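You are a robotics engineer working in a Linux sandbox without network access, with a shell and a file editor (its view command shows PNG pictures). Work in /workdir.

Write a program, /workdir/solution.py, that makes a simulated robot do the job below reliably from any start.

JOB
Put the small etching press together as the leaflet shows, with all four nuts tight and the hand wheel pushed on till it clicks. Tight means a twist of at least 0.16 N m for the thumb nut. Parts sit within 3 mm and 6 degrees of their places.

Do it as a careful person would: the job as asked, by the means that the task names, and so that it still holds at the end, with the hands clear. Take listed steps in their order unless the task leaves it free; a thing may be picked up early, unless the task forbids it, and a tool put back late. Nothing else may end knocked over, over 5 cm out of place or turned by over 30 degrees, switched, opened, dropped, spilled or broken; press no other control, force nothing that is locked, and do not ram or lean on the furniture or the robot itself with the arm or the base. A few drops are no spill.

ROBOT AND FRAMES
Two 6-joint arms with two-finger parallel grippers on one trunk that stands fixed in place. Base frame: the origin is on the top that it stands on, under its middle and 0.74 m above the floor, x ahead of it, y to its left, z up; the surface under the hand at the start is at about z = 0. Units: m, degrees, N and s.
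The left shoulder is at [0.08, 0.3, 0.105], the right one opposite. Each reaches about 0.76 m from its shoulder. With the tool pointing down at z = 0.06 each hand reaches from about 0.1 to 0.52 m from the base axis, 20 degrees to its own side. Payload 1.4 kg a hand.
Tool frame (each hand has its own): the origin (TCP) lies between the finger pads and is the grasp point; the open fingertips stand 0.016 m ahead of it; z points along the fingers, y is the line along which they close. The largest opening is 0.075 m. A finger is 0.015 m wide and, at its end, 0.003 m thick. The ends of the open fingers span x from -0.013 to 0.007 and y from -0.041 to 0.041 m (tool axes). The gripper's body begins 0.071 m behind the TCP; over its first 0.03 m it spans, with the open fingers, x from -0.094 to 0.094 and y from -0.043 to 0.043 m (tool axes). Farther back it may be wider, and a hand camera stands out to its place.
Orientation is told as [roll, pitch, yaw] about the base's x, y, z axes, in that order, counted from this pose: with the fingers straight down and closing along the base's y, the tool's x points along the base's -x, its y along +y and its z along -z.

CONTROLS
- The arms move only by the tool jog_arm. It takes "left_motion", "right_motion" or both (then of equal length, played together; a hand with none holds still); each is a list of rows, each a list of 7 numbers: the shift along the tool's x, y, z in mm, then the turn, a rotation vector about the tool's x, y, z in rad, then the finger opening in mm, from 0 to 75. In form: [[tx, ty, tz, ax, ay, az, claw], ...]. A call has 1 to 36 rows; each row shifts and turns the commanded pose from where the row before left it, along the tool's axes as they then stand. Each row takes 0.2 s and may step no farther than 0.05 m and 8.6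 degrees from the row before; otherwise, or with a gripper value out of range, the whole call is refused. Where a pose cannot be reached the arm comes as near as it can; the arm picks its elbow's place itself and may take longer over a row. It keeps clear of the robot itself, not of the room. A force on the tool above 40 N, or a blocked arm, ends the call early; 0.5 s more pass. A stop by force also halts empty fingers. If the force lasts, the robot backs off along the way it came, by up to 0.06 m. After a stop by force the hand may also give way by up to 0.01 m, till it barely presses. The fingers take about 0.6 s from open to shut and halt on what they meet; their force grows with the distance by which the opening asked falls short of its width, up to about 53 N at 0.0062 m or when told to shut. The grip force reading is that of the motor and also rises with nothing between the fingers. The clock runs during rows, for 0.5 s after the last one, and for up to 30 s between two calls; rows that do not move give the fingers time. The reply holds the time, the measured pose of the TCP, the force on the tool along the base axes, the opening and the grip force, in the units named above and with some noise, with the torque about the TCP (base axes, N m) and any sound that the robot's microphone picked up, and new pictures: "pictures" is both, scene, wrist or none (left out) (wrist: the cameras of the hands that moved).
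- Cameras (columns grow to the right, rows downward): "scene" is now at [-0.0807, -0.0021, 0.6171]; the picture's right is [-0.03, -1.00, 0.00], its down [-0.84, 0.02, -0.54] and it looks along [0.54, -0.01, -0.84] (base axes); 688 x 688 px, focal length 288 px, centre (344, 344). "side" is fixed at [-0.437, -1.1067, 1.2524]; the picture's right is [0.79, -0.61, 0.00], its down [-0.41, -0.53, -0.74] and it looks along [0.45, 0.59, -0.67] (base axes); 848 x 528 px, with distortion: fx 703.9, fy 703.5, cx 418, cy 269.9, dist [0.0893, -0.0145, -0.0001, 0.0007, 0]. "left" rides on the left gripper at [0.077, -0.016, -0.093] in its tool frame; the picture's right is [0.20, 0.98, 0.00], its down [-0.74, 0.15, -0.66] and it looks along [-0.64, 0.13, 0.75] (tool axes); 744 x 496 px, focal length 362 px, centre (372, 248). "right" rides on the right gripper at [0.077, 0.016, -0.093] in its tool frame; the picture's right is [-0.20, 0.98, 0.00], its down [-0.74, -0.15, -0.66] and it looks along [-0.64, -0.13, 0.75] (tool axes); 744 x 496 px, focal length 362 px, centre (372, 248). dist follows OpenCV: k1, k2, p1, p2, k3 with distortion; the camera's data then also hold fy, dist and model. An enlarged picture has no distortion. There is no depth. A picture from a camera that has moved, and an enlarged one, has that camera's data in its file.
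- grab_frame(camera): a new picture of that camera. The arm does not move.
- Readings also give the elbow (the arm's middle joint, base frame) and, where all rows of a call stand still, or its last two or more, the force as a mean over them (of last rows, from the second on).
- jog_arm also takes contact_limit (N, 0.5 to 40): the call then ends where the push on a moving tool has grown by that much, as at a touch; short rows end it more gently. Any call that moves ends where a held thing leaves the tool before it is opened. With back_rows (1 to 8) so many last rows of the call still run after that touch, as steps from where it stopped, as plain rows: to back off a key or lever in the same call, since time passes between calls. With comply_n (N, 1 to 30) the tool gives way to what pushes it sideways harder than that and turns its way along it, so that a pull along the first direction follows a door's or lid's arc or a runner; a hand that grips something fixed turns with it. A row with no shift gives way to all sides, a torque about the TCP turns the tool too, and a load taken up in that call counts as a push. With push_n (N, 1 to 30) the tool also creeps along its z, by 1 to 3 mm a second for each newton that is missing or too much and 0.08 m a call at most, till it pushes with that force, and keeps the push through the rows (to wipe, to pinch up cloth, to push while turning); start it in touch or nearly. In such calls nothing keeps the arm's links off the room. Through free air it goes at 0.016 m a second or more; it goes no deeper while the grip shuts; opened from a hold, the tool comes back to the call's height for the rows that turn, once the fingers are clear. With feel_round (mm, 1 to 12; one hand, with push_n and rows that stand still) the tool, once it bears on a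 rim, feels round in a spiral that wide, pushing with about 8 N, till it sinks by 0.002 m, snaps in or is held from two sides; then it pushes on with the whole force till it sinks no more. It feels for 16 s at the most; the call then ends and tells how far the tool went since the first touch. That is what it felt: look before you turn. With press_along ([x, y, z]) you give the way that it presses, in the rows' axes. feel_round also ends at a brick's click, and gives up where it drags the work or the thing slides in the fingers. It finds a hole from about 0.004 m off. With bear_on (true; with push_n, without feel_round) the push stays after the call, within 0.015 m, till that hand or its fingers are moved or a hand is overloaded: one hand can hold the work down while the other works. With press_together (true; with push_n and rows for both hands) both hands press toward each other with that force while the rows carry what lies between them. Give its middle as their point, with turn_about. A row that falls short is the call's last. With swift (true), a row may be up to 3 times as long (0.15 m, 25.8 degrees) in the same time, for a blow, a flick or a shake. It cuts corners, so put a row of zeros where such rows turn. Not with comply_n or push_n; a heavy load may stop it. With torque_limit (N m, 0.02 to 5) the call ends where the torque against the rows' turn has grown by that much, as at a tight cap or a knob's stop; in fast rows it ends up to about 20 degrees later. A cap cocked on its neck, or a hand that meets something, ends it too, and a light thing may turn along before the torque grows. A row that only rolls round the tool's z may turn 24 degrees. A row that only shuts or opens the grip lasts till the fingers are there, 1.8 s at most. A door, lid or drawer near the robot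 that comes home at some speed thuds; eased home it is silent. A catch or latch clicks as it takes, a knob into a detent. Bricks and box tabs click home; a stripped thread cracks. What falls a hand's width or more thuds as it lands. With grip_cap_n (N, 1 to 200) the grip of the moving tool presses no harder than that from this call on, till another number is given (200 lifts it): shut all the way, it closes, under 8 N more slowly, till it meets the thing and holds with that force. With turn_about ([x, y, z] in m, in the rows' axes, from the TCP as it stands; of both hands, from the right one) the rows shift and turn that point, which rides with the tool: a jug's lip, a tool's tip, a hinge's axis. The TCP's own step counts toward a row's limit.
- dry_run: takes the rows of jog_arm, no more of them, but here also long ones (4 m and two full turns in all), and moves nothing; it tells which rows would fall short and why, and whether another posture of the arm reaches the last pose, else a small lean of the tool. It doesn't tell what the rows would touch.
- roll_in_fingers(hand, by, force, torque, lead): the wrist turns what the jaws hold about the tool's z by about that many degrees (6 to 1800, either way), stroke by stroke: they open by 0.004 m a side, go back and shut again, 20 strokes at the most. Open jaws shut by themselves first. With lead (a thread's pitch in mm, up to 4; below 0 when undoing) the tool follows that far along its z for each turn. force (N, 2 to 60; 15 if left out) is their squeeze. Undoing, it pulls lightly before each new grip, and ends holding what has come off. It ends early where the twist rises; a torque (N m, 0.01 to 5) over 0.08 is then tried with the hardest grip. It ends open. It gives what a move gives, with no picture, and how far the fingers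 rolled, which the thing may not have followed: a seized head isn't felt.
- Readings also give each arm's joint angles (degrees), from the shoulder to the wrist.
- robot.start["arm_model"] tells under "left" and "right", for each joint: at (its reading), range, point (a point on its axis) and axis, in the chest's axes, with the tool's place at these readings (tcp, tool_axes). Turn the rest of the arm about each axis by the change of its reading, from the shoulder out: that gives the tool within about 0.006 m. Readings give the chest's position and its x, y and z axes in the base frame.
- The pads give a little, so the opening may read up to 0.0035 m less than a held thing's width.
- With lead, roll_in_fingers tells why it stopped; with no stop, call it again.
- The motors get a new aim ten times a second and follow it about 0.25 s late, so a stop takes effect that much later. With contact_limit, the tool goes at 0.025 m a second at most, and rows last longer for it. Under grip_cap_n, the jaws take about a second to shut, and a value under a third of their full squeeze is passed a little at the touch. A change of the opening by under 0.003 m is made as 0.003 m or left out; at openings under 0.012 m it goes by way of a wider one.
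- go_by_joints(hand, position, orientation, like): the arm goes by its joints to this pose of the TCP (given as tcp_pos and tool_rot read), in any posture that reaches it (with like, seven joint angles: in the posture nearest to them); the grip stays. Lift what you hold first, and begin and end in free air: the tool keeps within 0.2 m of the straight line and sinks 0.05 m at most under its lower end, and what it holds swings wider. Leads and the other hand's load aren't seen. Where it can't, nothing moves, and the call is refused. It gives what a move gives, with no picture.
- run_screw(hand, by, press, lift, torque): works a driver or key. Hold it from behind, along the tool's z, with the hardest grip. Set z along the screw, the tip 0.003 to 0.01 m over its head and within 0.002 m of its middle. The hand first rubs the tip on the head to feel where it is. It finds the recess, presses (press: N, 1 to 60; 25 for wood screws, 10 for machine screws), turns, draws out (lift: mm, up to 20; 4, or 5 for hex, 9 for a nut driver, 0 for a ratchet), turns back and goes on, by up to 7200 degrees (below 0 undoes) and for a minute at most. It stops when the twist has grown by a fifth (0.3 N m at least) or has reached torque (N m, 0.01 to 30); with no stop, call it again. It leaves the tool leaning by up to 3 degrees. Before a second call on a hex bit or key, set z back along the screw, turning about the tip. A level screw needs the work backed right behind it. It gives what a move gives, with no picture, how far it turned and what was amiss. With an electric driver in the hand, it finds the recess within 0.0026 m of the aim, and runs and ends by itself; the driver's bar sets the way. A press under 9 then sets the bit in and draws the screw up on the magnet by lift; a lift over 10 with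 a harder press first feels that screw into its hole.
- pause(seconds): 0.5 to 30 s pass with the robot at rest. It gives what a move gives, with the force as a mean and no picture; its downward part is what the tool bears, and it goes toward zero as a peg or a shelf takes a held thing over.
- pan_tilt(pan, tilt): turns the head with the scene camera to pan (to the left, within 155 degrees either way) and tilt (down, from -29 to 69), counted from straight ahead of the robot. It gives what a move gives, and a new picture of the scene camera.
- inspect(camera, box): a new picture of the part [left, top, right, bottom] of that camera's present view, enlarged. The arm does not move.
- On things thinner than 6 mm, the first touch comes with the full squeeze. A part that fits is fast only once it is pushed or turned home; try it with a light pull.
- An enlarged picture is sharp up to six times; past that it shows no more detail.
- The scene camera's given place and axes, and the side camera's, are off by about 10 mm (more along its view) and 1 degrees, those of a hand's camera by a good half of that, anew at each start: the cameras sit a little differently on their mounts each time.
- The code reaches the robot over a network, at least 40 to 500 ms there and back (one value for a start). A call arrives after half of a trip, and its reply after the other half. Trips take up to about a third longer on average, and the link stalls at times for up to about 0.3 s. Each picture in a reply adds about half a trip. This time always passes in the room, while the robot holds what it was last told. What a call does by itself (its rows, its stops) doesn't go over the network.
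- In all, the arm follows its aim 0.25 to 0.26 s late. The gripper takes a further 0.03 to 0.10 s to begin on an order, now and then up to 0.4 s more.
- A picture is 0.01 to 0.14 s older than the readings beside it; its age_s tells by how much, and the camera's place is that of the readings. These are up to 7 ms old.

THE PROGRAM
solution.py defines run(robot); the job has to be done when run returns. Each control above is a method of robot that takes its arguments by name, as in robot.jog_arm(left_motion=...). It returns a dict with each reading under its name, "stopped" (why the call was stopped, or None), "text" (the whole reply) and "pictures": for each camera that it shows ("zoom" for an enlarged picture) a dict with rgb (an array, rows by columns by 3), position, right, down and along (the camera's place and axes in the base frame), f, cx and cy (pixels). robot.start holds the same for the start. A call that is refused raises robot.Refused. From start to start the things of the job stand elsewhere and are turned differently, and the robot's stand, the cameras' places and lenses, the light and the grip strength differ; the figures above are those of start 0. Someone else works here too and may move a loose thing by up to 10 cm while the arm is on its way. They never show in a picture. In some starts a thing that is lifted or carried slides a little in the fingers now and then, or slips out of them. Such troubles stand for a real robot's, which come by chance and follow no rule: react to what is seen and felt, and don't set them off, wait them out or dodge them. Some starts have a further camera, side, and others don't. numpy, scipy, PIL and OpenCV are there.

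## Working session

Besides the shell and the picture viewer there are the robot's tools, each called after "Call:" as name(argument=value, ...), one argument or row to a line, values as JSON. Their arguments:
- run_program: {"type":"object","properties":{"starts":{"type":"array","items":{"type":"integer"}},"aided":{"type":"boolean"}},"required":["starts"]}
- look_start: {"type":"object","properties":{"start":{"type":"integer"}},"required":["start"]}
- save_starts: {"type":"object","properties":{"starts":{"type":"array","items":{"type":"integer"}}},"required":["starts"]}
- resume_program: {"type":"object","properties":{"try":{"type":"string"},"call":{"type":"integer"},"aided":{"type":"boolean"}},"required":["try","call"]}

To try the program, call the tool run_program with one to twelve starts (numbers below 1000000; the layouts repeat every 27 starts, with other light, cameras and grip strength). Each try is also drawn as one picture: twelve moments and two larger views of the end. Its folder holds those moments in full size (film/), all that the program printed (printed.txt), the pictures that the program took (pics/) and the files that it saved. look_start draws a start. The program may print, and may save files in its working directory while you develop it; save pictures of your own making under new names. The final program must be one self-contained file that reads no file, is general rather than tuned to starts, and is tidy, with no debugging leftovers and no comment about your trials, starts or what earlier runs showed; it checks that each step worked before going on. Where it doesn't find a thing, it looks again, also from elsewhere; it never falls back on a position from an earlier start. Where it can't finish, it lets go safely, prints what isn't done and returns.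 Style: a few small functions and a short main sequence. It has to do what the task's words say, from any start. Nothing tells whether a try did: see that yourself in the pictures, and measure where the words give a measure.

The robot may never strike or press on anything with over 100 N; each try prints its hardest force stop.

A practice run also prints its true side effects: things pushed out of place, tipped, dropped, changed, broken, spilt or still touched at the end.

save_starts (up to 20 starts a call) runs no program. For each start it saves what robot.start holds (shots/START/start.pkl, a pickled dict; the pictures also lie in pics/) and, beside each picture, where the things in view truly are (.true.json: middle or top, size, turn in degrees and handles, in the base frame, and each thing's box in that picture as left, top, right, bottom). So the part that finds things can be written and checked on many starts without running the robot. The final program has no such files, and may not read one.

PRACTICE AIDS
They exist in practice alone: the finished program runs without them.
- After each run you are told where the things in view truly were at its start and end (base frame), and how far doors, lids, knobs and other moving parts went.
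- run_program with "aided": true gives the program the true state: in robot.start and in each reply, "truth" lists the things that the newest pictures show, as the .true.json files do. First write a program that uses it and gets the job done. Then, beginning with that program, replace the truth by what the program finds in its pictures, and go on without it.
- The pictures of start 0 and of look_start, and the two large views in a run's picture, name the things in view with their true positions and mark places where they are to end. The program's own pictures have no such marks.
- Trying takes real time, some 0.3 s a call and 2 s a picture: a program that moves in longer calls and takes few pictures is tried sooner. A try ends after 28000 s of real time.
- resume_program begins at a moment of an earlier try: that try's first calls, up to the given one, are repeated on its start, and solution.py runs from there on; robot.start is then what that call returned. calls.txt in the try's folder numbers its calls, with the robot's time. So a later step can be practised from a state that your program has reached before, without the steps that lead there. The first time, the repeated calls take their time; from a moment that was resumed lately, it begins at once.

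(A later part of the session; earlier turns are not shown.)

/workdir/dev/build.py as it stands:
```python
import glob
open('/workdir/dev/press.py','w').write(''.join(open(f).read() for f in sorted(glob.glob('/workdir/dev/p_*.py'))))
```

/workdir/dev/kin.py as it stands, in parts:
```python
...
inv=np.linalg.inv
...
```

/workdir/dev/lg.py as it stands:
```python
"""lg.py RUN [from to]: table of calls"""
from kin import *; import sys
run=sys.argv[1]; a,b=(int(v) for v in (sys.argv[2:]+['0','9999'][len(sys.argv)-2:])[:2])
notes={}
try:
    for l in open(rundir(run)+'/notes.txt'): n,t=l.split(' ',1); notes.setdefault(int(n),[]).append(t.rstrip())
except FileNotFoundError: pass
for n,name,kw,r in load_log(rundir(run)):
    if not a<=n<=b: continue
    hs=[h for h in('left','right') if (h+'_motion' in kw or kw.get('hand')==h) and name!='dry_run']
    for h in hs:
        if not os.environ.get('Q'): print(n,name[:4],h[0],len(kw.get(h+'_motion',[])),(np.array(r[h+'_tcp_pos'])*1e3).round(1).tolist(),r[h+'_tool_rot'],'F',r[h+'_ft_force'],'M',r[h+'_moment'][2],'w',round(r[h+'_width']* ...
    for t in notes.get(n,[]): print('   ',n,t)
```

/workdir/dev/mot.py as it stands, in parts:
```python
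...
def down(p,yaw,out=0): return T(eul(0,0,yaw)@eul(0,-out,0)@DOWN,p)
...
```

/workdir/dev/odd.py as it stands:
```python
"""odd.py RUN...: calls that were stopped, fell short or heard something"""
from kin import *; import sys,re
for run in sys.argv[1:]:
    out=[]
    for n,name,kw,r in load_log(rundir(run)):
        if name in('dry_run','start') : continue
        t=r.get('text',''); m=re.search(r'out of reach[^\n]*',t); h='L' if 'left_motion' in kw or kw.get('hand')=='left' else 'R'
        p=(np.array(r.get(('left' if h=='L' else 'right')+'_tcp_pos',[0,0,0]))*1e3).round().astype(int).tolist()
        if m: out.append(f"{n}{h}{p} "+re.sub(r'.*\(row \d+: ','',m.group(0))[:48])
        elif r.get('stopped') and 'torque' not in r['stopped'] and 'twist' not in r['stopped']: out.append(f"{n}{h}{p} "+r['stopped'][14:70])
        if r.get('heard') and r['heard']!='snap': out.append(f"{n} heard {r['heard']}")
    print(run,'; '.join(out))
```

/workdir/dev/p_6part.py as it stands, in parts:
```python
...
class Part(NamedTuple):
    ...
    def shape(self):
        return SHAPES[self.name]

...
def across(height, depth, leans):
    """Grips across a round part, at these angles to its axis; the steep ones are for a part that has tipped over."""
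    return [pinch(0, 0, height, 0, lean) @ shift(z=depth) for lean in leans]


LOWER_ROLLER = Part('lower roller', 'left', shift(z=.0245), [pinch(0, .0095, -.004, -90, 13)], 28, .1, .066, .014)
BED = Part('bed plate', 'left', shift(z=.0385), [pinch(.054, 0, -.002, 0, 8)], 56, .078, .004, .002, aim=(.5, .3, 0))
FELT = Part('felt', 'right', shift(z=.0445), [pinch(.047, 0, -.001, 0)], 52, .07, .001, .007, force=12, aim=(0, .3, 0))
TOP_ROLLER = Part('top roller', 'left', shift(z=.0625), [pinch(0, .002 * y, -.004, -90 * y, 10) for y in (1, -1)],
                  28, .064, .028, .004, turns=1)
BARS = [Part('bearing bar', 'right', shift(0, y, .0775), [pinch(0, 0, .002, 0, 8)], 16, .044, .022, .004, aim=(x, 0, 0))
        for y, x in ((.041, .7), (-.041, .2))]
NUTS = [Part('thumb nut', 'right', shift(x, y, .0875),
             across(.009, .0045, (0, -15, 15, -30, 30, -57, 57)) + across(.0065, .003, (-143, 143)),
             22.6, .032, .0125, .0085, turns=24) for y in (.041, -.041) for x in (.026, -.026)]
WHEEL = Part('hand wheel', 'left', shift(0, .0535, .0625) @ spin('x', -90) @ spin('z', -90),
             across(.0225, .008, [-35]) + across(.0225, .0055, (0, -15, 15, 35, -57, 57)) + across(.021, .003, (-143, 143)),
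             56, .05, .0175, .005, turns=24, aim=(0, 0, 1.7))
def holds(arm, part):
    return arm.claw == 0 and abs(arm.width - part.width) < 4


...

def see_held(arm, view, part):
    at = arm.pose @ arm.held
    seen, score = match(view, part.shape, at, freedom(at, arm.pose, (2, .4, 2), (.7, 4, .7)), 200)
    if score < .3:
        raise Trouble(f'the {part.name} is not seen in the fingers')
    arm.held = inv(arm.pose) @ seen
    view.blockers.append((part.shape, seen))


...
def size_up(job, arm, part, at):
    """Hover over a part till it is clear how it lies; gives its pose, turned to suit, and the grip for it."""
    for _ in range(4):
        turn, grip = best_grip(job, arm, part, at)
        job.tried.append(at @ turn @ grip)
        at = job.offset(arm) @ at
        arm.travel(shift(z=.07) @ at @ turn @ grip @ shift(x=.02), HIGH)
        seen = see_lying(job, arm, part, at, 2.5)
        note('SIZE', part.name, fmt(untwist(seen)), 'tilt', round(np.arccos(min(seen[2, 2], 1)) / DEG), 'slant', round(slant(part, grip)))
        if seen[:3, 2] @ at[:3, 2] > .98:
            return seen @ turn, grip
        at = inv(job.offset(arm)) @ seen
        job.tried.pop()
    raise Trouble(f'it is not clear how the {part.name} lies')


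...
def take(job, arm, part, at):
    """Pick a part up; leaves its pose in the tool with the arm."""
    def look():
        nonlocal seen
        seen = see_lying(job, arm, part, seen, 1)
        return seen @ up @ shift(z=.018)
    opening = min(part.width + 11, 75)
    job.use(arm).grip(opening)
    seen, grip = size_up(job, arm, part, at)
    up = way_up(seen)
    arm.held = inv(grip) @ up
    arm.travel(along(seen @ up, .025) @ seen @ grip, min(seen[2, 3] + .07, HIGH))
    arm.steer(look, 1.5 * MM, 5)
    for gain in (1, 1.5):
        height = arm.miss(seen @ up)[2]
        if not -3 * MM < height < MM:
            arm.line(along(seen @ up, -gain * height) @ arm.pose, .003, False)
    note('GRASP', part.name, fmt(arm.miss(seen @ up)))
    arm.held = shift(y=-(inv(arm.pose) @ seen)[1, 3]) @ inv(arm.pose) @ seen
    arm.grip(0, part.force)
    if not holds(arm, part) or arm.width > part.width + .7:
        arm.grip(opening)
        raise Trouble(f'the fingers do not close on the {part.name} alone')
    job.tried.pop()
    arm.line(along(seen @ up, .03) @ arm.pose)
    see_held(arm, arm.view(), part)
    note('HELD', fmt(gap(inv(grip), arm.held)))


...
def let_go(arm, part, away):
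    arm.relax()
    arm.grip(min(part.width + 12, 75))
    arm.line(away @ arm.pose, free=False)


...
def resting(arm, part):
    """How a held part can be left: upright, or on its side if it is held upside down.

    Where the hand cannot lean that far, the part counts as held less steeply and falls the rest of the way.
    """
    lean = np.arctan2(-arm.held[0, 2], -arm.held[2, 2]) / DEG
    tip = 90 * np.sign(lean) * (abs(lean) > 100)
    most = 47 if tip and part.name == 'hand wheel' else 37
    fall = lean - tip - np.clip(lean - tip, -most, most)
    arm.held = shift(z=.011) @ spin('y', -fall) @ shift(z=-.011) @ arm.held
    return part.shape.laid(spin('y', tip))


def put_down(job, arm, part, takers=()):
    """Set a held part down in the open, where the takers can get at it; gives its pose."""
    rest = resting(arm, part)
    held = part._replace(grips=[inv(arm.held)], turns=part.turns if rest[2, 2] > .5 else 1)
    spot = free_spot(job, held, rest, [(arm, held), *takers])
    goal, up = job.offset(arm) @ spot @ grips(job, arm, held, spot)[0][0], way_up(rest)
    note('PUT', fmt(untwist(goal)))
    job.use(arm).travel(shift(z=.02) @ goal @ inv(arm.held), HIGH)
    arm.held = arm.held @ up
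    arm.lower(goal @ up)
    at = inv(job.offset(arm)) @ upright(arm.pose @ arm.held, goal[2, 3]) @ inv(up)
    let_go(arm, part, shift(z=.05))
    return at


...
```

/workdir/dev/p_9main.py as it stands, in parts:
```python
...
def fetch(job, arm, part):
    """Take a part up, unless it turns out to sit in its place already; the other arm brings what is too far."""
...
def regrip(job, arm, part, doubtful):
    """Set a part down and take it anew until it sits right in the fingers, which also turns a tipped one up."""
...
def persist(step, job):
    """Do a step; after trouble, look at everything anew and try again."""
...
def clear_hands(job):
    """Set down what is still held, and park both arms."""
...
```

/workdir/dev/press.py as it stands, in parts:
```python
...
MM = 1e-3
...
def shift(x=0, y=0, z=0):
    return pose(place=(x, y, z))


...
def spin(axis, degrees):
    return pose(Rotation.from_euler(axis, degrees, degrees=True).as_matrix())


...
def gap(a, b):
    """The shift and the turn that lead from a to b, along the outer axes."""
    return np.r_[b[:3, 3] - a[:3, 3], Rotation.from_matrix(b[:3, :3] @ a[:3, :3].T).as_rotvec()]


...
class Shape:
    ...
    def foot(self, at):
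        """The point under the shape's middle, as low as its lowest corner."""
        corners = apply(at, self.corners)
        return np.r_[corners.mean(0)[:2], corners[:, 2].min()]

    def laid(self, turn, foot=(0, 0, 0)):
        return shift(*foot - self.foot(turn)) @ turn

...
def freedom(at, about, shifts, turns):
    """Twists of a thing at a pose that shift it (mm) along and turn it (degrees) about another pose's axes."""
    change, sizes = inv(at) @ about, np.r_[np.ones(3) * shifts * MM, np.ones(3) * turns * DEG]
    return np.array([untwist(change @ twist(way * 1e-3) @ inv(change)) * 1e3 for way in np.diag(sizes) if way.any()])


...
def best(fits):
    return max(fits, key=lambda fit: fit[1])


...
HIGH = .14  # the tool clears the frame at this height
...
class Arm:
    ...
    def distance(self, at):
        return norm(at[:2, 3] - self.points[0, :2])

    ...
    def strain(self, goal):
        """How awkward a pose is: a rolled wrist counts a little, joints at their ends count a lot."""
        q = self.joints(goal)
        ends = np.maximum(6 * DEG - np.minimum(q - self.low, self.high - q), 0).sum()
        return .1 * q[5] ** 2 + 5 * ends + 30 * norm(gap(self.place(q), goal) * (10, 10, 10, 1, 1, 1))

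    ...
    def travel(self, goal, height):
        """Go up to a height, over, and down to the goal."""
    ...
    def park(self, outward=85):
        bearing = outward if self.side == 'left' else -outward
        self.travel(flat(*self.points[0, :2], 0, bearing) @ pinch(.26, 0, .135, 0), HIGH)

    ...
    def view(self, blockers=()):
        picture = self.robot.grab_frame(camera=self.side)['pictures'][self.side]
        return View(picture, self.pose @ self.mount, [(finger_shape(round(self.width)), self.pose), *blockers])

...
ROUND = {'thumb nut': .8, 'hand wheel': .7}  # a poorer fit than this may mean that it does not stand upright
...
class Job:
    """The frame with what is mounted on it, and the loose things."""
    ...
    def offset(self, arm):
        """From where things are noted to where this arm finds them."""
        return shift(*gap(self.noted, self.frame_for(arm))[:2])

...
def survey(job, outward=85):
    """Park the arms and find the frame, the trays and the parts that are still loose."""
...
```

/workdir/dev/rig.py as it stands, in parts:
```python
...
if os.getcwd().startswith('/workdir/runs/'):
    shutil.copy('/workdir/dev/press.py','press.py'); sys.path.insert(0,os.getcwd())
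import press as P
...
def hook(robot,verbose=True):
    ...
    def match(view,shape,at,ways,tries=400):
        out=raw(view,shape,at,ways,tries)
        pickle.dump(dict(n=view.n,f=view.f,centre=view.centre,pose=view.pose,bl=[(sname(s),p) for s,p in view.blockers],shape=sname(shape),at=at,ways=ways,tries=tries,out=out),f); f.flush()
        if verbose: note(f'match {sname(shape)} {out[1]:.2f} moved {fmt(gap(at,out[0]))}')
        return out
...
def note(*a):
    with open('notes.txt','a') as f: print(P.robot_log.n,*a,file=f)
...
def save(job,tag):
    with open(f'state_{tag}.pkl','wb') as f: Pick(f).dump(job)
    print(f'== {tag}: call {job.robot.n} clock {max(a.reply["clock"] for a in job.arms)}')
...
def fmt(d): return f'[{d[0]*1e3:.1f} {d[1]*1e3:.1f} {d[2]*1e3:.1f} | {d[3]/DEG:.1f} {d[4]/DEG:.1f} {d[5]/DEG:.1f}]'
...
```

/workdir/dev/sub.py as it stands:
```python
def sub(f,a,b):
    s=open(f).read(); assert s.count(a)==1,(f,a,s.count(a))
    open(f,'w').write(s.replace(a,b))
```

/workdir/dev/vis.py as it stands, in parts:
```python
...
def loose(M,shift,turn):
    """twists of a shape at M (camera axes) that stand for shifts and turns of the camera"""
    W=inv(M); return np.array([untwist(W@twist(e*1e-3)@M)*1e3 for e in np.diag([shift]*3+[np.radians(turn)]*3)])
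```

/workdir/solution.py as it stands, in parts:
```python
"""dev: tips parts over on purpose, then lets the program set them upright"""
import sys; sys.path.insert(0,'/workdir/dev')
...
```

```bash
cd /workdir/dev; cat > e.py <<'E'
from sub import sub
sub('p_6part.py','''def see_held(arm, view, part):
    at = arm.pose @ arm.held
    seen, score = match(view, part.shape, at, freedom(at, arm.pose, (2, .4, 2), (.7, 4, .7)), 200)
    if score < .3:
''','''def either_way_up(part):
    """No turn and, for a round part, the half turn that leaves its widest band where it is."""
    band = part.shape.corners[norm(part.shape.corners[:, :2], axis=1) > .49 * part.width * MM]
    return [np.eye(4)] + [shift(z=2 * band[:, 2].mean()) @ spin('y', 180)] * (part.name in ROUND)


def see_held(arm, view, part, turns=(np.eye(4),)):
    guesses = [arm.pose @ arm.held @ turn for turn in turns]
    seen, score = best(match(view, part.shape, at, freedom(at, arm.pose, (2, .4, 2), (.7, 4, .7)), 200) for at in guesses)
    if score < .3:
''')
sub('p_6part.py','''    see_held(arm, arm.view(), part)
    note('HELD\'''','''    see_held(arm, arm.view(), part, either_way_up(part))
    note('HELD\'''')
sub('p_6part.py','''    """How a held part can be left: upright, or on its side if it is held upside down.
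''','''    """How a held part can be left: upright if the hand can lean that far, or else on its side or upside down.
''')
sub('p_6part.py','''    Where the hand cannot lean that far, the part counts as held less steeply and falls the rest of the way.
''','''    Where the hand's lean falls a little short, the part counts as held less steeply and tips the rest of the way.
''')
sub('p_6part.py','tip = 90 * np.sign(lean) * (abs(lean) > 100)','tip = 90 * np.sign(lean) * np.digitize(abs(lean), (100, 160))')
sub('p_6part.py','part.turns if rest[2, 2] > .5 else 1','part.turns if abs(rest[2, 2]) > .5 else 1')
sub('p_9main.py','''    for _ in range(4):
        if well_held''','''    for _ in range(5):
        if well_held''')
E
python3 e.py; python3 build.py
cat > flip1.py <<'E'
"""dev: tips parts over on purpose, then lets the program set them upright"""
import sys; sys.path.insert(0,'/workdir/dev')
from rig import *
def state(job,name,tag):
    for a in job.arms: a.park()
    job.busy=None; r=job.robot.pan_tilt(pan=0,tilt=57)
    T={tuple(t['centre']):t['tilt'] for t in r.get('truth') or [] if t['name']==name}
    note('TRUE',tag,name,T); print(tag,T)
def dump(job,arm,part,at,how):
    mid=.009 if part.name=='thumb nut' else .0225; foot=part.shape.foot(at)
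    take(job,arm,part._replace(grips=across(mid,.004,(-36,36))),at)
    over=shift(z=mid)@spin('y',180)@shift(z=-mid); high=.004
    def best_of(tilt,foot): return max((part.shape.laid(spin('z',t)@spin('y',tilt*np.sign(-arm.held[0,2])),foot) for t in range(0,360,30)),key=lambda g:-arm.strain(shift(z=high)@g@inv(arm.held)))
    if part is WHEEL:
        high=.035; goal=best_of(-112,foot); goal=max((goal,best_of(112,foot)),key=lambda g:-(g@inv(arm.held))[2,2])
    else:
        arm.held=arm.held@over; side=put_down(job,arm,part)@over
        if how=='side': return side[:3,3]
        take(job,arm,part._replace(grips=across(mid,.004,(-123,123))),side)
        goal=best_of(160,foot); goal=max((goal,best_of(-160,foot)),key=lambda g:-(g@inv(arm.held))[2,2])
    arm.travel(shift(z=high)@job.offset(arm)@goal@inv(arm.held),HIGH); let_go(arm,part,shift(z=.05)); return foot
def right_it(job):
    part=job.todo[0]; arm=getattr(job,part.side); still=holds(arm,part)
    if WHERE is not None: job.loose[part.name].sort(key=lambda a:norm(a[:2,3]-WHERE[:2]))
    if still or fetch(job,arm,part): regrip(job,arm,part,still)
    print('  held',fmt(gap(inv(part.grip),arm.held)),'call',job.robot.n)
def run(robot):
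    global WHERE
    robot=hook(robot); job=Job(robot,[WHEEL,*NUTS,LOWER_ROLLER, BED, FELT, TOP_ROLLER, *BARS]); k=int(os.getcwd().split('start')[1])%2
    persist(wake,job); persist(place_frame,job); save(job,'placed'); rest=job.todo[5:]
    for part,how in [[(NUTS[0],'flip'),(NUTS[0],'side')],[(WHEEL,'flip'),(NUTS[0],'flip')]][k]:
        job.todo=([WHEEL,*NUTS] if part is WHEEL else [*NUTS,WHEEL])+rest
        try:
            survey(job); places=job.loose[part.name]; at=places.pop(int(np.argmin([abs(job.right.distance(a)-.28) for a in places])))
            WHERE=dump(job,job.right,part,at,how); state(job,part.name,'dumped '+how); survey(job); places=job.loose[part.name]
            print('  noted',[(a[:2,3]*1e3).round().tolist() for a in places],WHERE.round(3)); job.tried=[]; save(job,'dumped'+how+part.name[:1])
            persist(right_it,job); arm=getattr(job,part.side)
            put_down(job,arm,part); state(job,part.name,'after')
        except Trouble as e: print('FAILED',e); clear_hands(job)
E
cp flip1.py ../solution.py; python3 -c "import press"
```

```text
(no output)
```

Call:
run_program(
  starts=[0,1],
  aided=true,
)

```text
start 0: the program ran to its end; ended at 680 s after 351 calls; force stops 0; side effects: none; picture: runs/040_start0/film.png
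truly, at the start (base frame, m): press frame middle [0.338, 0.038, 0.05], turned -142.0 degrees; lower roller middle [0.325, 0.25, 0.019], turned -93.0 degrees; bed plate middle [0.449, 0.314, 0.016], turned -93.0 degrees; felt pad middle [0.295, -0.19, 0.015], turned -90.0 degrees; top roller middle [0.32, 0.325, 0.019], turned -93.0 degrees; bearing bar middle [0.375, -0.17, 0.016], turned -90.0 degrees; bearing bar middle [0.44, -0.17, 0.016], turned -90.0 degrees; thumb nut middle [0.475, -0.396, 0.007], turned -137.0 degrees; thumb nut middle [0.355, -0.453, 0.007], turned 162.0 degrees; thumb nut middle [0.466, -0.269, 0.012], turned -141.0 degrees; thumb nut middle [0.4, -0.367, 0.009], turned 139.0 degrees; hand wheel middle [0.259, -0.312, 0.02], turned -92.0 degrees; roller tray middle [0.374, 0.318, 0.007], turned -93.0 degrees; fittings tray middle [0.365, -0.23, 0.008], turned -90.0 degrees; yellow t-shirt middle [0.603, -0.371, 0.032], its own corners (two of the hem, then the upper outer ends) [[0.524, -0.375, 0.001], [0.596, -0.367, 0.001], [0.652, -0.469, 0.001], [0.548, -0.294, 0.001]], the middle of its top edge [0.687, -0.393, 0.005], 21% lying open; fern print tea towel middle [0.614, 0.472, 0.029], its own corners [[0.506, 0.504, 0.001], [0.582, 0.408, 0.001], [0.649, 0.411, 0.001], [0.599, 0.562, 0.001]], 22% lying open
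truly, at the end (base frame, m): press frame middle [0.214, -0.023, 0.05], turned 178.0 degrees; lower roller middle [0.325, 0.25, 0.019], turned -93.0 degrees; bed plate middle [0.449, 0.314, 0.016], turned -93.0 degrees; felt pad middle [0.295, -0.19, 0.015], turned -90.0 degrees; top roller middle [0.32, 0.325, 0.019], turned -93.0 degrees; bearing bar middle [0.375, -0.17, 0.016], turned -90.0 degrees; bearing bar middle [0.44, -0.17, 0.016], turned -90.0 degrees; thumb nut middle [0.475, -0.396, 0.007], turned -137.0 degrees; thumb nut middle [0.27, -0.408, 0.007], turned 108.0 degrees; thumb nut middle [0.466, -0.269, 0.012], turned -141.0 degrees; thumb nut middle [0.4, -0.367, 0.009], turned 138.0 degrees; hand wheel middle [0.259, -0.312, 0.02], turned -92.0 degrees; roller tray middle [0.374, 0.318, 0.007], turned -93.0 degrees; gift tray middle [0.325, -0.37, -0.185], turned -90.0 degrees
== placed: call 71 clock 141.1
dumped flip {}
  noted [[467.0, -275.0], [469.0, -398.0], [394.0, -367.0], [339.0, -437.0]] [ 0.348 -0.452  0.003]
== dumpedflipt: call 142 clock 273.9
  held [0.4 -0.0 -0.8 | -0.1 0.2 0.2] call 220
after {(0.475, -0.396, 0.007): 0, (0.268, -0.405, 0.007): 0, (0.466, -0.269, 0.012): 0, (0.4, -0.367, 0.009): 29}
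dumped side {(0.475, -0.396, 0.007): 0, (0.286, -0.414, 0.011): 90, (0.466, -0.269, 0.012): 0, (0.4, -0.367, 0.009): 29}
  noted [[467.0, -275.0], [469.0, -398.0], [280.0, -412.0], [394.0, -368.0]] [ 0.291 -0.421  0.011]
== dumpedsidet: call 280 clock 542.4
  held [0.0 -0.2 1.1 | 0.8 0.0 -0.3] call 335
after {(0.475, -0.396, 0.007): 0, (0.27, -0.408, 0.007): 0, (0.466, -0.269, 0.012): 0, (0.4, -0.367, 0.009): 29}

start 1: the program crashed; ended at 439 s after 250 calls; force stops 1, the hardest at 45 N; side effects: ep frame is still touched; picture: runs/040_start1/film.png
truly, at the start (base frame, m): press frame middle [0.375, 0.021, 0.05], turned -160.0 degrees; lower roller middle [0.327, 0.2, 0.019], turned -87.0 degrees; bed plate middle [0.444, 0.276, 0.016], turned -87.0 degrees; felt pad middle [0.295, -0.24, 0.015], turned -90.0 degrees; top roller middle [0.314, 0.275, 0.019], turned -87.0 degrees; bearing bar middle [0.375, -0.22, 0.016], turned -90.0 degrees; bearing bar middle [0.44, -0.22, 0.016], turned -90.0 degrees; thumb nut middle [0.319, -0.504, 0.007], turned 127.0 degrees; thumb nut middle [0.367, -0.446, 0.007], turned -96.0 degrees; thumb nut middle [0.394, -0.352, 0.012], turned 70.0 degrees; thumb nut middle [0.411, -0.307, 0.012], turned -94.0 degrees; hand wheel middle [0.303, -0.384, 0.02], turned -105.0 degrees; roller tray middle [0.369, 0.272, 0.007], turned -87.0 degrees; fittings tray middle [0.365, -0.28, 0.008], turned -90.0 degrees; yellow t-shirt middle [0.603, -0.421, 0.032], its own corners (two of the hem, then the upper outer ends) [[0.524, -0.425, 0.001], [0.596, -0.417, 0.001], [0.652, -0.519, 0.001], [0.548, -0.344, 0.001]], the middle of its top edge [0.687, -0.443, 0.005], 21% lying open; fern print tea towel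 middle [0.614, 0.422, 0.029], its own corners [[0.506, 0.454, 0.001], [0.582, 0.358, 0.001], [0.649, 0.361, 0.001], [0.599, 0.512, 0.001]], 22% lying open
truly, at the end (base frame, m): 
^^^^^^^^^^^^^^^^^^^^^^^^^^^^^^^^^^^^^^^^^^^^^^^^^
  File "/workdir/runs/040_start1/press.py", line 526, in run_up
    self.follow([self.q + (q - run - self.q) * share for share in ease(count)] + list(np.linspace(q - run, q, 7)[1:]))
    ~~~~~~~~~~~^^^^^^^^^^^^^^^^^^^^^^^^^^^^^^^^^^^^^^^^^^^^^^^^^^^^^^^^^^^^^^^^^^^^^^^^^^^^^^^^^^^^^^^^^^^^^^^^^^^^^^^
  File "/workdir/dev/rig.py", line 36, in fol
    try: follow(self,path,*a,**k)
         ~~~~~~^^^^^^^^^^^^^^^^^^
  File "/workdir/runs/040_start1/press.py", line 507, in follow
    self.send(commands, **options)
    ~~~~~~~~~^^^^^^^^^^^^^^^^^^^^^
  File "/workdir/runs/040_start1/press.py", line 481, in send
    raise Trouble(f"the {self.side} arm was stopped ({reply['stopped'] or 'out of reach'})")
press.Trouble: the right arm was stopped (stopped in row 9 (right hand): the force on the tool passed its limit at 45 N (the readings are from after the stop); the commanded pose is now the measured one)

During handling of the above exception, another exception occurred:

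Traceback (most recent call last):
  File "solution.py", line 39, in run
    except Trouble as e: print('FAILED',e); clear_hands(job)
                                            ~~~~~~~~~~~^^^^^
  File "/workdir/runs/040_start1/press.py", line 1512, in clear_hands
    arm.park()
    ~~~~~~~~^^
  File "/workdir/runs/040_start1/press.py", line 605, in park
    self.travel(flat(*self.points[0, :2], 0, bearing) @ pinch(.26, 0, .135, 0), HIGH)
    ~~~~~~~~~~~^^^^^^^^^^^^^^^^^^^^^^^^^^^^^^^^^^^^^^^^^^^^^^^^^^^^^^^^^^^^^^^^^^^^^^
  File "/workdir/runs/040_start1/press.py", line 588, in travel
    self.line(raised(self.pose), .02)
    ~~~~~~~~~^^^^^^^^^^^^^^^^^^^^^^^^
  File "/workdir/runs/040_start1/press.py", line 517, in line
    self.follow(path[1:], free)
    ~~~~~~~~~~~^^^^^^^^^^^^^^^^
  File "/workdir/dev/rig.py", line 36, in fol
    try: follow(self,path,*a,**k)
         ~~~~~~^^^^^^^^^^^^^^^^^^
  File "/workdir/runs/040_start1/press.py", line 507, in follow
    self.send(commands, **options)
    ~~~~~~~~~^^^^^^^^^^^^^^^^^^^^^
  File "/workdir/runs/040_start1/press.py", line 481, in send
    raise Trouble(f"the {self.side} arm was stopped ({reply['stopped'] or 'out of reach'})")
press.Trouble: the right arm was stopped (out of reach)
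```

```bash
cd /workdir/dev; grep -E "SIZE|GRASP|HELD|PUT|TROUBLE|TRUE|SURVEY" ../runs/040_start0/notes.txt | cut -c1-200; echo; grep -E "SIZE|GRASP|HELD|PUT|TROUBLE|TRUE|SURVEY" ../runs/040_start1/notes.txt | cut -c1-220; head -c 2500 ../runs/040_start1/printed.txt; python3 odd.py 40.1
```

```text
12 SURVEY [362.8 39.7 0.0 | 0.0 0.0 37.8] [0.0 0.0 0.0 | 0.0 0.0 0.0] 2 {'bed plate': [[480.0, 316.0]], 'felt': [[317.0, -187.0]], 'hand wheel': [[281.0, -310.0]], 'bearing bar': [[398.0, -168.0], [46
71 SURVEY [213.4 -27.0 0.0 | 0.0 0.0 -2.8] [-23.1 -6.3 0.0 | 0.0 0.0 0.0] 2 {'bed plate': [[456.0, 310.0]], 'felt': [[293.0, -193.0]], 'hand wheel': [[257.0, -315.0]], 'bearing bar': [[374.0, -174.0],
77 SURVEY [213.4 -27.0 0.0 | 0.0 0.0 -2.8] [-23.0 -6.2 0.0 | 0.0 0.0 0.0] 2 {'bed plate': [[456.0, 310.0]], 'felt': [[293.0, -193.0]], 'hand wheel': [[257.0, -315.0]], 'bearing bar': [[374.0, -174.0],
82 SIZE thumb nut [342.8 -456.6 -2.5 | -0.2 0.8 0.0] tilt 1 slant 0
92 GRASP thumb nut [-1.2 -0.3 0.1 | -0.6 0.1 0.1]
95 HELD [-0.9 0.1 -0.5 | -0.6 -0.4 -0.3]
96 PUT [272.1 -423.1 11.3 | 0.0 90.0 0.0]
113 SIZE thumb nut [284.6 -427.8 8.7 | 0.7 -88.9 0.7] tilt 89 slant 0
121 GRASP thumb nut [-0.1 0.5 -0.2 | -0.4 0.1 0.0]
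124 HELD [-0.7 -0.0 -0.1 | -0.3 0.1 -0.2]
136 TRUE dumped flip thumb nut {}
142 SURVEY [213.4 -27.0 0.0 | 0.0 0.0 -2.8] [-23.0 -6.2 0.0 | 0.0 0.0 0.0] 2 {'bed plate': [[456.0, 310.0]], 'felt': [[293.0, -193.0]], 'hand wheel': [[257.0, -315.0]], 'bearing bar': [[440.0, -175.0]
147 SIZE thumb nut [337.8 -449.0 11.6 | 178.7 -0.0 -0.5] tilt 179 slant 0
152 SIZE thumb nut [289.1 -506.9 14.1 | 179.2 -0.0 -1.2] tilt 179 slant 143
161 GRASP thumb nut [-0.5 -1.6 -0.0 | 0.1 -0.2 -0.3]
164 HELD [-0.2 -0.1 -0.3 | -0.0 -0.3 -0.4]
166 PUT [243.9 -427.6 11.3 | -100.8 -41.8 -100.8]
183 SIZE thumb nut [240.5 -432.8 9.6 | -100.9 -44.4 -97.9] tilt 92 slant 57
189 GRASP thumb nut [-0.2 0.6 -0.8 | -0.0 -0.1 0.2]
192 HELD [0.8 -0.1 -0.6 | -0.1 0.1 0.1]
194 PUT [268.4 -413.1 0.0 | 0.0 0.0 -30.0]
211 SIZE thumb nut [261.7 -411.1 -1.5 | -1.0 0.4 -30.0] tilt 1 slant 0
217 GRASP thumb nut [0.4 -0.4 -0.7 | -0.3 -0.3 0.2]
220 HELD [0.4 -0.0 -0.8 | -0.1 0.2 0.2]
221 PUT [258.4 -413.1 0.0 | 0.0 0.0 -30.0]
237 TRUE after thumb nut {(0.475, -0.396, 0.007): 0, (0.268, -0.405, 0.007): 0, (0.466, -0.269, 0.012): 0, (0.4, -0.367, 0.009): 29}
243 SURVEY [213.4 -27.0 0.0 | 0.0 0.0 -2.8] [-23.1 -6.2 0.0 | 0.0 0.0 0.0] 2 {'bed plate': [[456.0, 310.0]], 'felt': [[293.0, -193.0]], 'hand wheel': [[257.0, -315.0]], 'bearing bar': [[374.0, -174.0]
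248 SIZE thumb nut [257.1 -410.1 -1.2 | 0.0 0.3 -0.0] tilt 0 slant 0
255 GRASP thumb nut [0.9 0.9 0.7 | 0.2 -0.3 -0.0]
258 HELD [-0.1 0.0 1.2 | 0.2 -0.2 0.1]
259 PUT [272.1 -423.1 11.3 | 0.0 90.0 0.0]
274 TRUE dumped side thumb nut {(0.475, -0.396, 0.007): 0, (0.286, -0.414, 0.011): 90, (0.466, -0.269, 0.012): 0, (0.4, -0.367, 0.009): 29}
280 SURVEY [213.4 -27.0 0.0 | 0.0 0.0 -2.8] [-23.5 -6.2 0.0 | 0.0 0.0 0.0] 2 {'bed plate': [[456.0, 310.0]], 'felt': [[293.0, -194.0]], 'hand wheel': [[257.0, -315.0]], 'bearing bar': [[374.0, -174.0]
285 SIZE thumb nut [283.0 -421.1 7.7 | -64.3 -70.4 60.6] tilt 89 slant 0
290 SIZE thumb nut [283.5 -420.9 8.1 | -64.6 -69.1 59.9] tilt 89 slant 57
298 GRASP thumb nut [-1.1 -0.7 -0.7 | 0.6 0.0 -0.2]
301 HELD [-0.5 -0.0 -0.0 | 0.4 0.7 -0.5]
303 PUT [248.4 -423.1 0.0 | 0.0 0.0 0.0]
320 SIZE thumb nut [250.4 -424.4 -1.6 | -1.0 0.5 0.2] tilt 1 slant 0
332 GRASP thumb nut [-0.1 -0.2 0.9 | 0.8 -0.1 -0.3]
335 HELD [0.0 -0.2 1.1 | 0.8 0.0 -0.3]
336 PUT [258.4 -413.1 0.0 | 0.0 0.0 -30.0]
351 TRUE after thumb nut {(0.475, -0.396, 0.007): 0, (0.27, -0.408, 0.007): 0, (0.466, -0.269, 0.012): 0, (0.4, -0.367, 0.009): 29}

12 SURVEY [380.6 44.9 0.0 | 0.0 0.0 21.1] [0.0 0.0 0.0 | 0.0 0.0 0.0] 2 {'bed plate': [[444.0, 302.0]], 'felt': [[306.0, -216.0]], 'hand wheel': [[319.0, -360.0]], 'bearing bar': [[386.0, -195.0], [451.0, -193.0]], 'lowe
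94 SURVEY [215.8 -23.4 0.0 | 0.0 0.0 -2.2] [7.8 -11.2 0.0 | 0.0 0.0 0.0] 2 {'bed plate': [[453.0, 292.0]], 'felt': [[315.0, -228.0]], 'hand wheel': [[328.0, -373.0]], 'bearing bar': [[395.0, -206.0], [460.0, -205.0]], 'l
100 SURVEY [215.8 -23.4 0.0 | 0.0 0.0 -2.2] [7.5 -11.1 0.0 | 0.0 0.0 0.0] 2 {'bed plate': [[453.0, 292.0]], 'felt': [[315.0, -228.0]], 'hand wheel': [[328.0, -373.0]], 'bearing bar': [[395.0, -207.0], [460.0, -205.0]], '
105 SIZE hand wheel [312.9 -384.7 5.0 | 0.4 0.5 0.0] tilt 1 slant 0
111 GRASP hand wheel [-1.1 -0.9 -0.2 | 0.2 -0.6 0.5]
114 HELD [-0.6 -0.2 -0.9 | 0.0 0.9 0.6]
126 TRUE dumped flip hand wheel {(0.289, -0.385, 0.023): 172}
132 SURVEY [215.8 -23.4 0.0 | 0.0 0.0 -2.2] [7.4 -11.1 0.0 | 0.0 0.0 0.0] 2 {'bed plate': [[453.0, 292.0]], 'felt': [[315.0, -228.0]], 'hand wheel': [[313.0, -374.0]], 'bearing bar': [[395.0, -207.0], [460.0, -205.0]], '
137 SIZE hand wheel [301.0 -393.6 -9.8 | -8.5 0.4 -0.0] tilt 8 slant 0
144 GRASP hand wheel [-0.4 -2.3 2.0 | -0.4 -0.3 -0.3]
147 HELD [-0.3 -0.0 -43.9 | -0.5 -179.5 -0.2]
151 PUT [171.9 88.8 28.2 | 68.9 -166.3 -0.0]
171 SIZE hand wheel [164.2 98.3 27.4 | 68.9 -165.7 -1.3] tilt 179 slant 178
178 GRASP hand wheel [-2.7 1.5 7.4 | 0.7 0.4 0.1]
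181 HELD [-33.7 -0.2 40.1 | 0.7 -179.9 -0.6]
182 PUT [170.0 100.0 0.0 | 0.0 0.0 0.0]
197 TRUE after hand wheel {}
203 SURVEY [215.8 -23.4 0.0 | 0.0 0.0 -2.2] [7.4 -11.2 0.0 | 0.0 0.0 0.0] 2 {'bed plate': [[453.0, 292.0]], 'felt': [[315.0, -228.0]], 'hand wheel': [[171.0, 103.0]], 'bearing bar': [[395.0, -207.0], [460.0, -205.0]], 'l
208 SIZE thumb nut [330.1 -503.8 -0.3 | -0.7 0.9 0.0] tilt 1 slant 0
215 GRASP thumb nut [0.0 0.0 -0.3 | -0.3 -0.0 0.1]
218 HELD [0.5 0.0 0.3 | -0.3 -0.5 -0.0]
219 PUT [211.9 -147.6 11.3 | -69.3 69.3 69.3]
237 SIZE thumb nut [216.4 -134.1 10.2 | 68.4 -68.4 69.8] tilt 89 slant 0
== placed: call 94 clock 156.2
dumped flip {(0.289, -0.385, 0.023): 172}
  noted [[313.0, -374.0]] [ 0.328 -0.373  0.003]
== dumpedfliph: call 132 clock 225.1
  held [-8.2 -0.2 9.9 | 0.4 -1.9 0.4] call 181
after {}
FAILED the right arm was stopped (stopped in row 9 (right hand): the force on the tool passed its limit at 45 N (the readings are from after the stop); the commanded pose is now the measured one)
Traceback (most recent call last):
  File "solution.py", line 35, in run
    WHERE=dump(job,job.right,part,at,how); state(job,part.name,'dumped '+how); survey(job); places=job.loose[part.name]
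  File "solution.py", line 19, in dump
    take(job,arm,part._replace(grips=across(mid,.004,(-123,123))),side)
    ~~~~^^^^^^^^^^^^^^^^^^^^^^^^^^^^^^^^^^^^^^^^^^^^^^^^^^^^^^^^^^^^^^^
  File "/workdir/runs/040_start1/press.py", line 1153, in take
    arm.steer(look, 1.5 * MM, 5)
    ~~~~~~~~~^^^^^^^^^^^^^^^^^^^
  File "/workdir/runs/040_start1/press.py", line 551, in steer
    self.approach(goal)
    ~~~~~~~~~~~~~^^^^^^
  File "/workdir/runs/040_start1/press.py", line 531, in approach
    self.run_up(q, np.where(np.abs(run) > .5 * DEG, np.sign(run) * np.maximum(np.abs(run), np.abs(RUN_UP)), RUN_UP))
    ~~~~~~~~~~~^^^^^^^^^^^^^^^^^^^^^^^^^^^^^^^^^^^^^^^^^^^^^^^^^^^^^^^^^^^^^^^^^^^^^^^^^^^^^^^^^^^^^^^^^^^^^^^^^^^^^
  File "/workdir/runs/040_start1/press.py", line 526, in run_up
    self.follow([self.q + (q - run - self.q) * share for share in ease(count)] + list(np.linspace(q - run, q, 7)[1:]))
    ~~~~~~~~~~~^^^^^^^^^^^^^^^^^^^^^^^^^^^^^^^^^^^^^^^^^^^^^^^^^^^^^^^^^^^^^^^^^^^^^^^^^^^^^^^^^^^^^^^^^^^^^^^^^^^^^^^
  File "/workdir/dev/rig.py", line 36, in fol
    try: follow(self,path,*a,**k)
         ~~~~~~^^^^^^^^^^^^^^^^^^
  File "/workdir/runs/040_start1/press.py", line 507, in follow
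    self.send(commands, **options)
    ~~~~~~~~~^^^^^^^^^^^^^^^^^^^^^
  File "/workdir/runs/040_start1/press.py", line 481, in send
    raise Trouble(f"the {self.side} arm was stopped ({reply['stopped'] or 'out of reach'})")
press.Trouble: the right arm was stopped (stopped in row 9 (right hand): the force on the tool passed its limit at 45 N (the readings are from after the stop); the commanded pose is now the measured one)

During handling of the above exception, another exception occurred:

Traceback (most recent call last):
```

View /workdir/runs/040_start1/film.png

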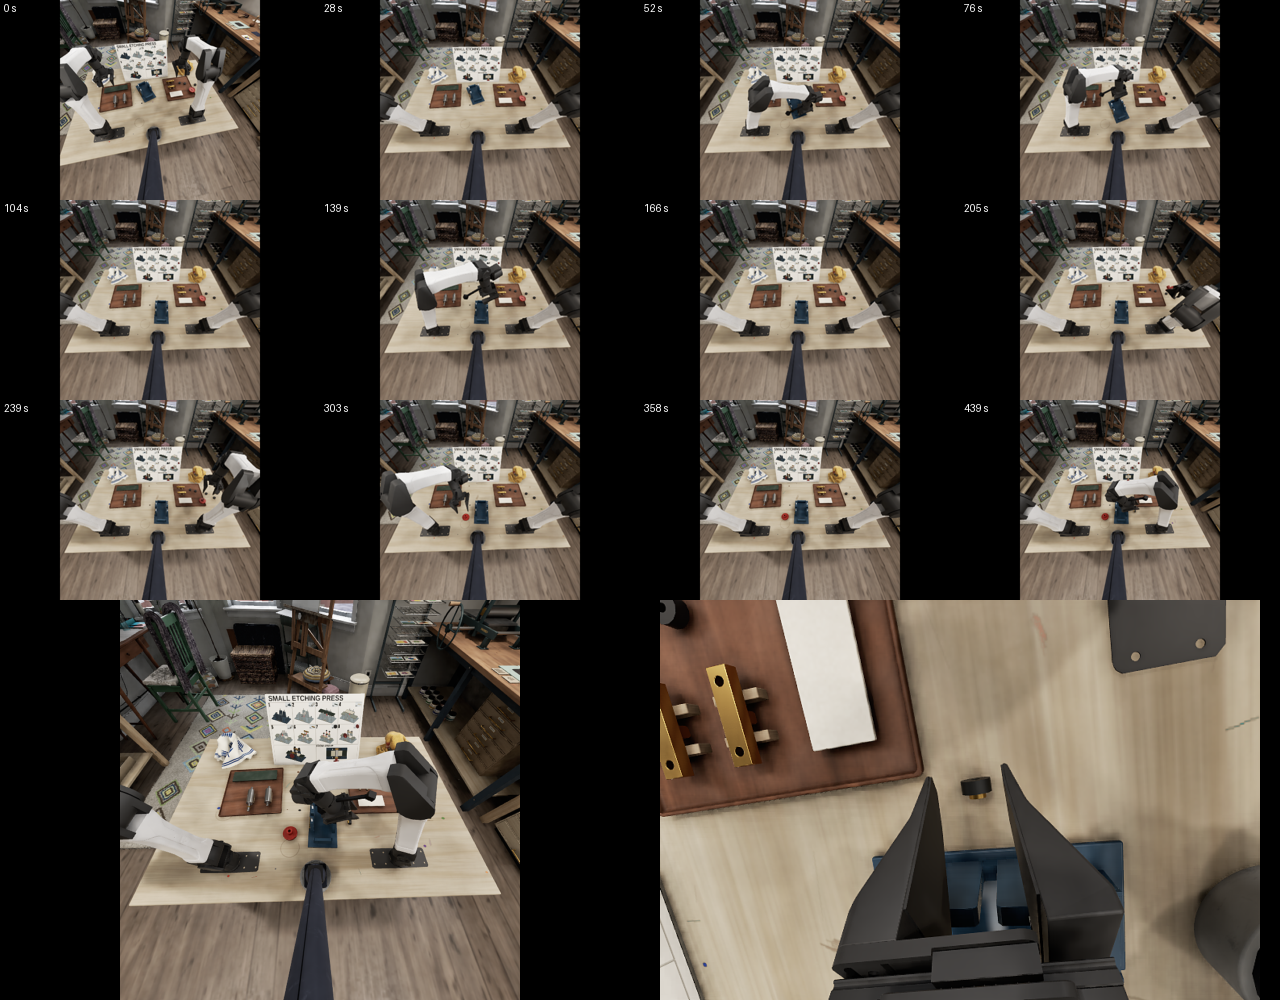

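```bash
cd /workdir/dev; J=1 python3 lg.py 40.1 236 250 | cut -c1-230; grep -E "^(137|147|171|181) match" ../runs/040_start1/notes.txt | awk '{print $1,$5}' | tr '\n' ' '; cat show.py crop.py
```

```text
236 jog_ r 5 [204.8, -157.3, 109.3] [-5.0, 27.8, 86.8] F [-2.3, -5.5, -1.3] M 0.16 w 34.2 0 ('q', [62.2, 12.7, 104.7, 86.3, 105.8, -22.5])  
    236    follow miss [-1.0 -1.6 2.6 | -0.5 -0.0 0.3] dq [ 0.22 -0.18 -0.09  0.74  0.26  0.02] bias [-0.  -0.1 -0.1  0.2  0.1  0.2]
    237 match thumb nut 0.87 moved [1.7 -7.2 -1.1 | -1.1 -0.0 0.4]
    237 match thumb nut 0.58 moved [2.1 -10.6 1.4 | 4.4 -3.1 -0.0]
    237 match thumb nut 0.49 moved [1.7 -10.3 2.0 | -0.1 -1.7 -0.1]
    237 match thumb nut 0.51 moved [-2.4 -6.2 -1.1 | -3.3 1.3 0.4]
    237 match thumb nut 0.63 moved [1.3 -9.2 -4.6 | -1.4 1.0 0.7]
    237 match thumb nut 0.54 moved [1.3 -9.4 -5.6 | 0.6 -1.4 -0.6]
    237 match thumb nut 0.51 moved [-1.4 -9.5 7.0 | 3.5 -0.0 -1.4]
    237 match thumb nut 0.58 moved [2.3 -13.0 0.8 | -3.8 -3.8 1.7]
    237 match thumb nut 0.59 moved [-0.4 -5.2 -1.7 | 0.9 -0.2 0.5]
    237 match thumb nut 0.57 moved [2.9 -10.5 -3.1 | -0.3 -1.2 -0.0]
    237 match thumb nut 0.53 moved [-0.5 -6.2 -1.5 | -0.3 3.9 1.3]
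    237 match thumb nut 0.62 moved [-1.0 -6.6 -2.1 | 0.4 -1.2 -1.3]
    237 match thumb nut 0.55 moved [-1.4 -4.4 -7.1 | 2.8 -1.1 -2.8]
    237 match thumb nut 0.59 moved [-0.4 -9.2 -5.8 | 2.2 1.4 -2.6]
    237 match thumb nut 0.60 moved [-1.9 -10.3 5.2 | 0.2 -2.3 1.1]
    237 match thumb nut 0.62 moved [-3.4 -8.8 6.3 | 0.7 0.4 -0.3]
    237 match thumb nut 0.62 moved [-1.4 -10.7 7.1 | 4.2 1.7 1.8]
    237 match thumb nut 0.62 moved [4.0 -10.2 -2.1 | 0.9 -0.1 1.2]
    237 match thumb nut 0.57 moved [1.1 -5.8 2.3 | 0.7 1.2 1.4]
    237 match thumb nut 0.87 moved [1.7 -7.2 -1.0 | -1.1 -0.0 -0.0]
    237 match thumb nut 0.43 moved [-3.2 -7.1 0.3 | -3.7 -3.7 -1.8]
    237 match thumb nut 0.61 moved [0.8 -8.9 -5.8 | -0.7 5.9 -3.5]
    237 match thumb nut 0.59 moved [-0.2 -11.4 -1.6 | -4.8 4.2 -1.6]
    237 match thumb nut 0.79 moved [1.7 -12.7 -0.2 | -1.2 -0.1 -0.2]
    237 match thumb nut 0.48 moved [-6.6 -3.9 -7.3 | -1.4 -0.4 -1.3]
    237 match thumb nut 0.50 moved [4.2 -11.1 2.0 | -0.3 3.1 3.5]
    237 match thumb nut 0.62 moved [0.6 -6.8 2.1 | -3.7 3.9 -1.6]
    237 SIZE thumb nut [216.4 -134.1 10.2 | 68.4 -68.4 69.8] tilt 89 slant 0
238 jog_ r 5 [205.5, -152.1, 104.5] [-2.3, 33.1, 87.6] F [-4.5, -5.4, 8.5] M 0.23 w 34.2 0 ('q', [62.4, 18.9, 101.1, 89.6, 105.6, -21.7])  
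    238    follow miss [-2.2 -6.8 18.1 | -1.3 0.6 0.6] dq [ 0.03 -1.68 -1.23  4.14  0.33 -0.54] bias [-0.   0.6  0.6  0.2  0.1  0.6]
239 jog_ r 5 [204.4, -153.4, 104.9] [0.1, 37.4, 88.5] F [-0.8, 7.2, 39.2] M 0.28 w 34.0 0 ('q', [62.3, 22.5, 99.2, 92.8, 105.4, -21.4])  
    239    follow miss [-3.6 -8.6 52.5 | -0.7 0.2 2.0] dq [ 0.61 -6.11 -3.36  9.89  0.85 -1.15] bias [-0.4  1.3  1.3 -0.5 -0.4  1.3]
    240 match thumb nut 1.00 moved [-1.7 -0.9 -4.1 | -0.5 0.1 -0.0]
    240 STEER [-8.6 2.1 63.5 | 0.1 0.2 2.0]
241 jog_ r 15 [203.7, -155.4, 106.8] [-1.5, 34.7, 87.8] F [4.1, 7.5, 8.0] M -0.24 w 34.0 0 ('q', [62.3, 19.4, 101.0, 91.0, 105.6, -21.6]) stopped in row 9 (right hand): the force on the tool passed its limit at 45 N (the readings 
    241    follow miss [-2.1 -10.5 65.8 | 2.6 -1.1 1.7] dq [ -0.05 -10.52  -2.7    9.98   0.65  -1.68] bias [0. 0. 0. 0. 0. 0.]
242 jog_ l 2 [93.8, 555.8, 155.3] [-3.1, 0.8, 85.3] F [-0.8, -0.9, 1.2] M 0.02 w 67.8 0 ('q', [-84.6, 7.5, 90.0, 83.3, 86.8, 0.7])  ['stops so far: 1, the hardest at 45 N']
243 jog_ l 2 [95.2, 555.7, 154.5] [-3.1, 1.0, 85.0] F [-0.6, -4.5, -1.9] M 0.01 w 67.8 0 ('q', [-84.3, 7.7, 89.9, 83.4, 86.9, 0.7])  ['stops so far: 1, the hardest at 45 N']
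244 jog_ l 3 [95.2, 555.8, 154.5] [-3.1, 1.0, 85.0] F [-0.5, -4.8, -1.0] M 0.03 w 67.8 0 ('q', [-84.3, 7.7, 89.9, 83.4, 86.9, 0.7])  ['stops so far: 1, the hardest at 45 N']
    244    follow miss [-0.0 0.1 -0.0 | -0.0 0.0 0.0] dq [-0.    0.02 -0.03  0.    0.   -0.  ] bias [0. 0. 0. 0. 0. 0.]
245 jog_ r 2 [203.7, -155.4, 106.8] [-1.6, 34.6, 87.9] F [3.2, 8.3, 9.0] M -0.26 w 34.0 0 ('q', [62.3, 19.3, 101.0, 90.9, 105.6, -21.6])  ['stops so far: 1, the hardest at 45 N']
246 jog_ r 2 [203.7, -155.4, 106.8] [-1.6, 34.6, 87.9] F [3.6, 7.7, 7.9] M -0.28 w 34.0 0 ('q', [62.3, 19.3, 101.0, 90.9, 105.6, -21.6])  ['stops so far: 1, the hardest at 45 N']
247 jog_ r 8 [203.7, -155.4, 106.8] [-1.6, 34.6, 87.9] F [4.1, 8.1, 8.3] M -0.27 w 34.0 0 ('q', [62.3, 19.3, 101.0, 90.9, 105.6, -21.6])  ['right hand out of reach, approached as far as the arm can: row 1 (row 1: joint 4 at its en
    247    follow miss [-0.5 -0.0 -39.4 | -15.2 9.1 -6.4] dq [-2.43 17.83 -4.59  5.43 -2.59  3.43] bias [0. 0. 0. 0. 0. 0.]
248 go_b l 0 [94.8, 556.1, 154.6] [-3.1, 0.9, 85.1] F [-0.1, -1.3, -0.9] M 0.0 w 67.8 0 ('q', [-84.4, 7.6, 89.9, 83.3, 86.9, 0.7])  ['stops so far: 1, the hardest at 45 N']
249 jog_ l 4 [89.7, 551.4, 153.3] [-3.1, 1.5, 84.9] F [1.8, 9.1, 3.0] M 0.11 w 67.8 0 ('q', [-85.3, 7.1, 91.0, 83.5, 86.9, -0.3])  ['stops so far: 1, the hardest at 45 N']
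    249    follow miss [-0.2 -0.4 -1.0 | -0.1 0.0 -0.2] dq [-0.01  0.02  0.24 -0.12 -0.01 -0.17] bias [0. 0. 0. 0. 0. 0.]
250 jog_ r 6 [203.7, -155.4, 106.8] [-1.6, 34.5, 87.8] F [4.3, 7.3, 7.4] M -0.24 w 34.0 0 ('q', [62.3, 19.3, 101.1, 90.9, 105.6, -21.6])  ['right hand out of reach, approached as far as the arm can: row 1 (row 1: joint 4 at its en
    250    follow miss [-0.4 0.2 -39.3 | -15.2 9.1 -6.1] dq [-2.33 17.85 -4.58  5.4  -2.47  3.34] bias [0. 0. 0. 0. 0. 0.]
137 0.71 137 0.71 137 0.72 137 0.51 137 0.51 137 0.56 137 0.73 137 0.74 137 0.57 137 0.54 137 0.60 137 0.40 137 0.47 137 0.36 137 0.49 137 0.51 137 0.55 137 0.62 137 0.47 137 0.33 137 0.40 137 0.36 137 0.42 137 0.37 137 0.33 137 0.46 137 0.44 147 0.72 147 0.73 171 0.73 171 0.71 171 0.73 171 0.45 171 0.52 171 0.44 171 0.45 171 0.51 171 0.52 171 0.72 171 0.73 171 0.40 171 0.40 171 0.22 171 0.52 171 0.48 171 0.43 171 0.52 171 0.43 171 0.25 171 0.25 171 0.27 171 0.26 171 0.18 171 0.28 171 0.35 171 0.25 181 0.71 181 0.73 """show.py RUN n1 n2 ... : overlays of the matches made in those pictures"""
from rig import *; from plot import grid
run=sys.argv[1]; M=matches(run); ims=[]; sc=float(os.environ.get('S',1)); cols=int(os.environ.get('C',2))
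for n in map(int,sys.argv[2:]):
    ms=[m for m in M if m['n']==n]
    if not ms: im=cv2.imread(sorted(glob.glob(f"{rundir(run)}/im/{n:04d}_*.jpg"))[0])[...,::-1]; im=cv2.resize((255*(im/255.)**.6).astype(np.uint8),None,fx=sc,fy=sc)
    else: im=draw(review(run,ms[-1]),[(sget(m['shape'],run),m['out'][0]) for m in ms],sc); print(n,[(m['shape'],round(m['out'][1],2)) for m in ms])
    im=np.ascontiguousarray(im); cv2.putText(im,str(n),(5,20),0,.7,(255,255,0),2); ims.append(im)
grid(ims,cols)
"""crop.py RUN x0 y0 x1 y1 n... : enlarged crops with overlays"""
from rig import *; from plot import grid
run=sys.argv[1]; x0,y0,x1,y1=map(int,sys.argv[2:6]); M=matches(run); ims=[]; sc=int(os.environ.get('S',3))
for n in map(int,sys.argv[6:]):
    ms=[m for m in M if m['n']==n]
    if not ms or os.environ.get('RAW'): im=cv2.imread(sorted(glob.glob(f"{rundir(run)}/im/{n:04d}_*.jpg"))[0])[...,::-1]; im=cv2.resize((255*(im/255.)**.6).astype(np.uint8),None,fx=sc,fy=sc,interpolation=cv2.INTER_CUBIC)
    else: im=draw(review(run,ms[0]),[(sget(m['shape'],run),m['out'][0]) for m in ms[:1]],sc)
    im=np.ascontiguousarray(im[y0*sc:y1*sc,x0*sc:x1*sc]); cv2.putText(im,str(n),(5,20),0,.7,(255,255,0),2); ims.append(im)
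grid(ims,int(os.environ.get('C',3)))
```

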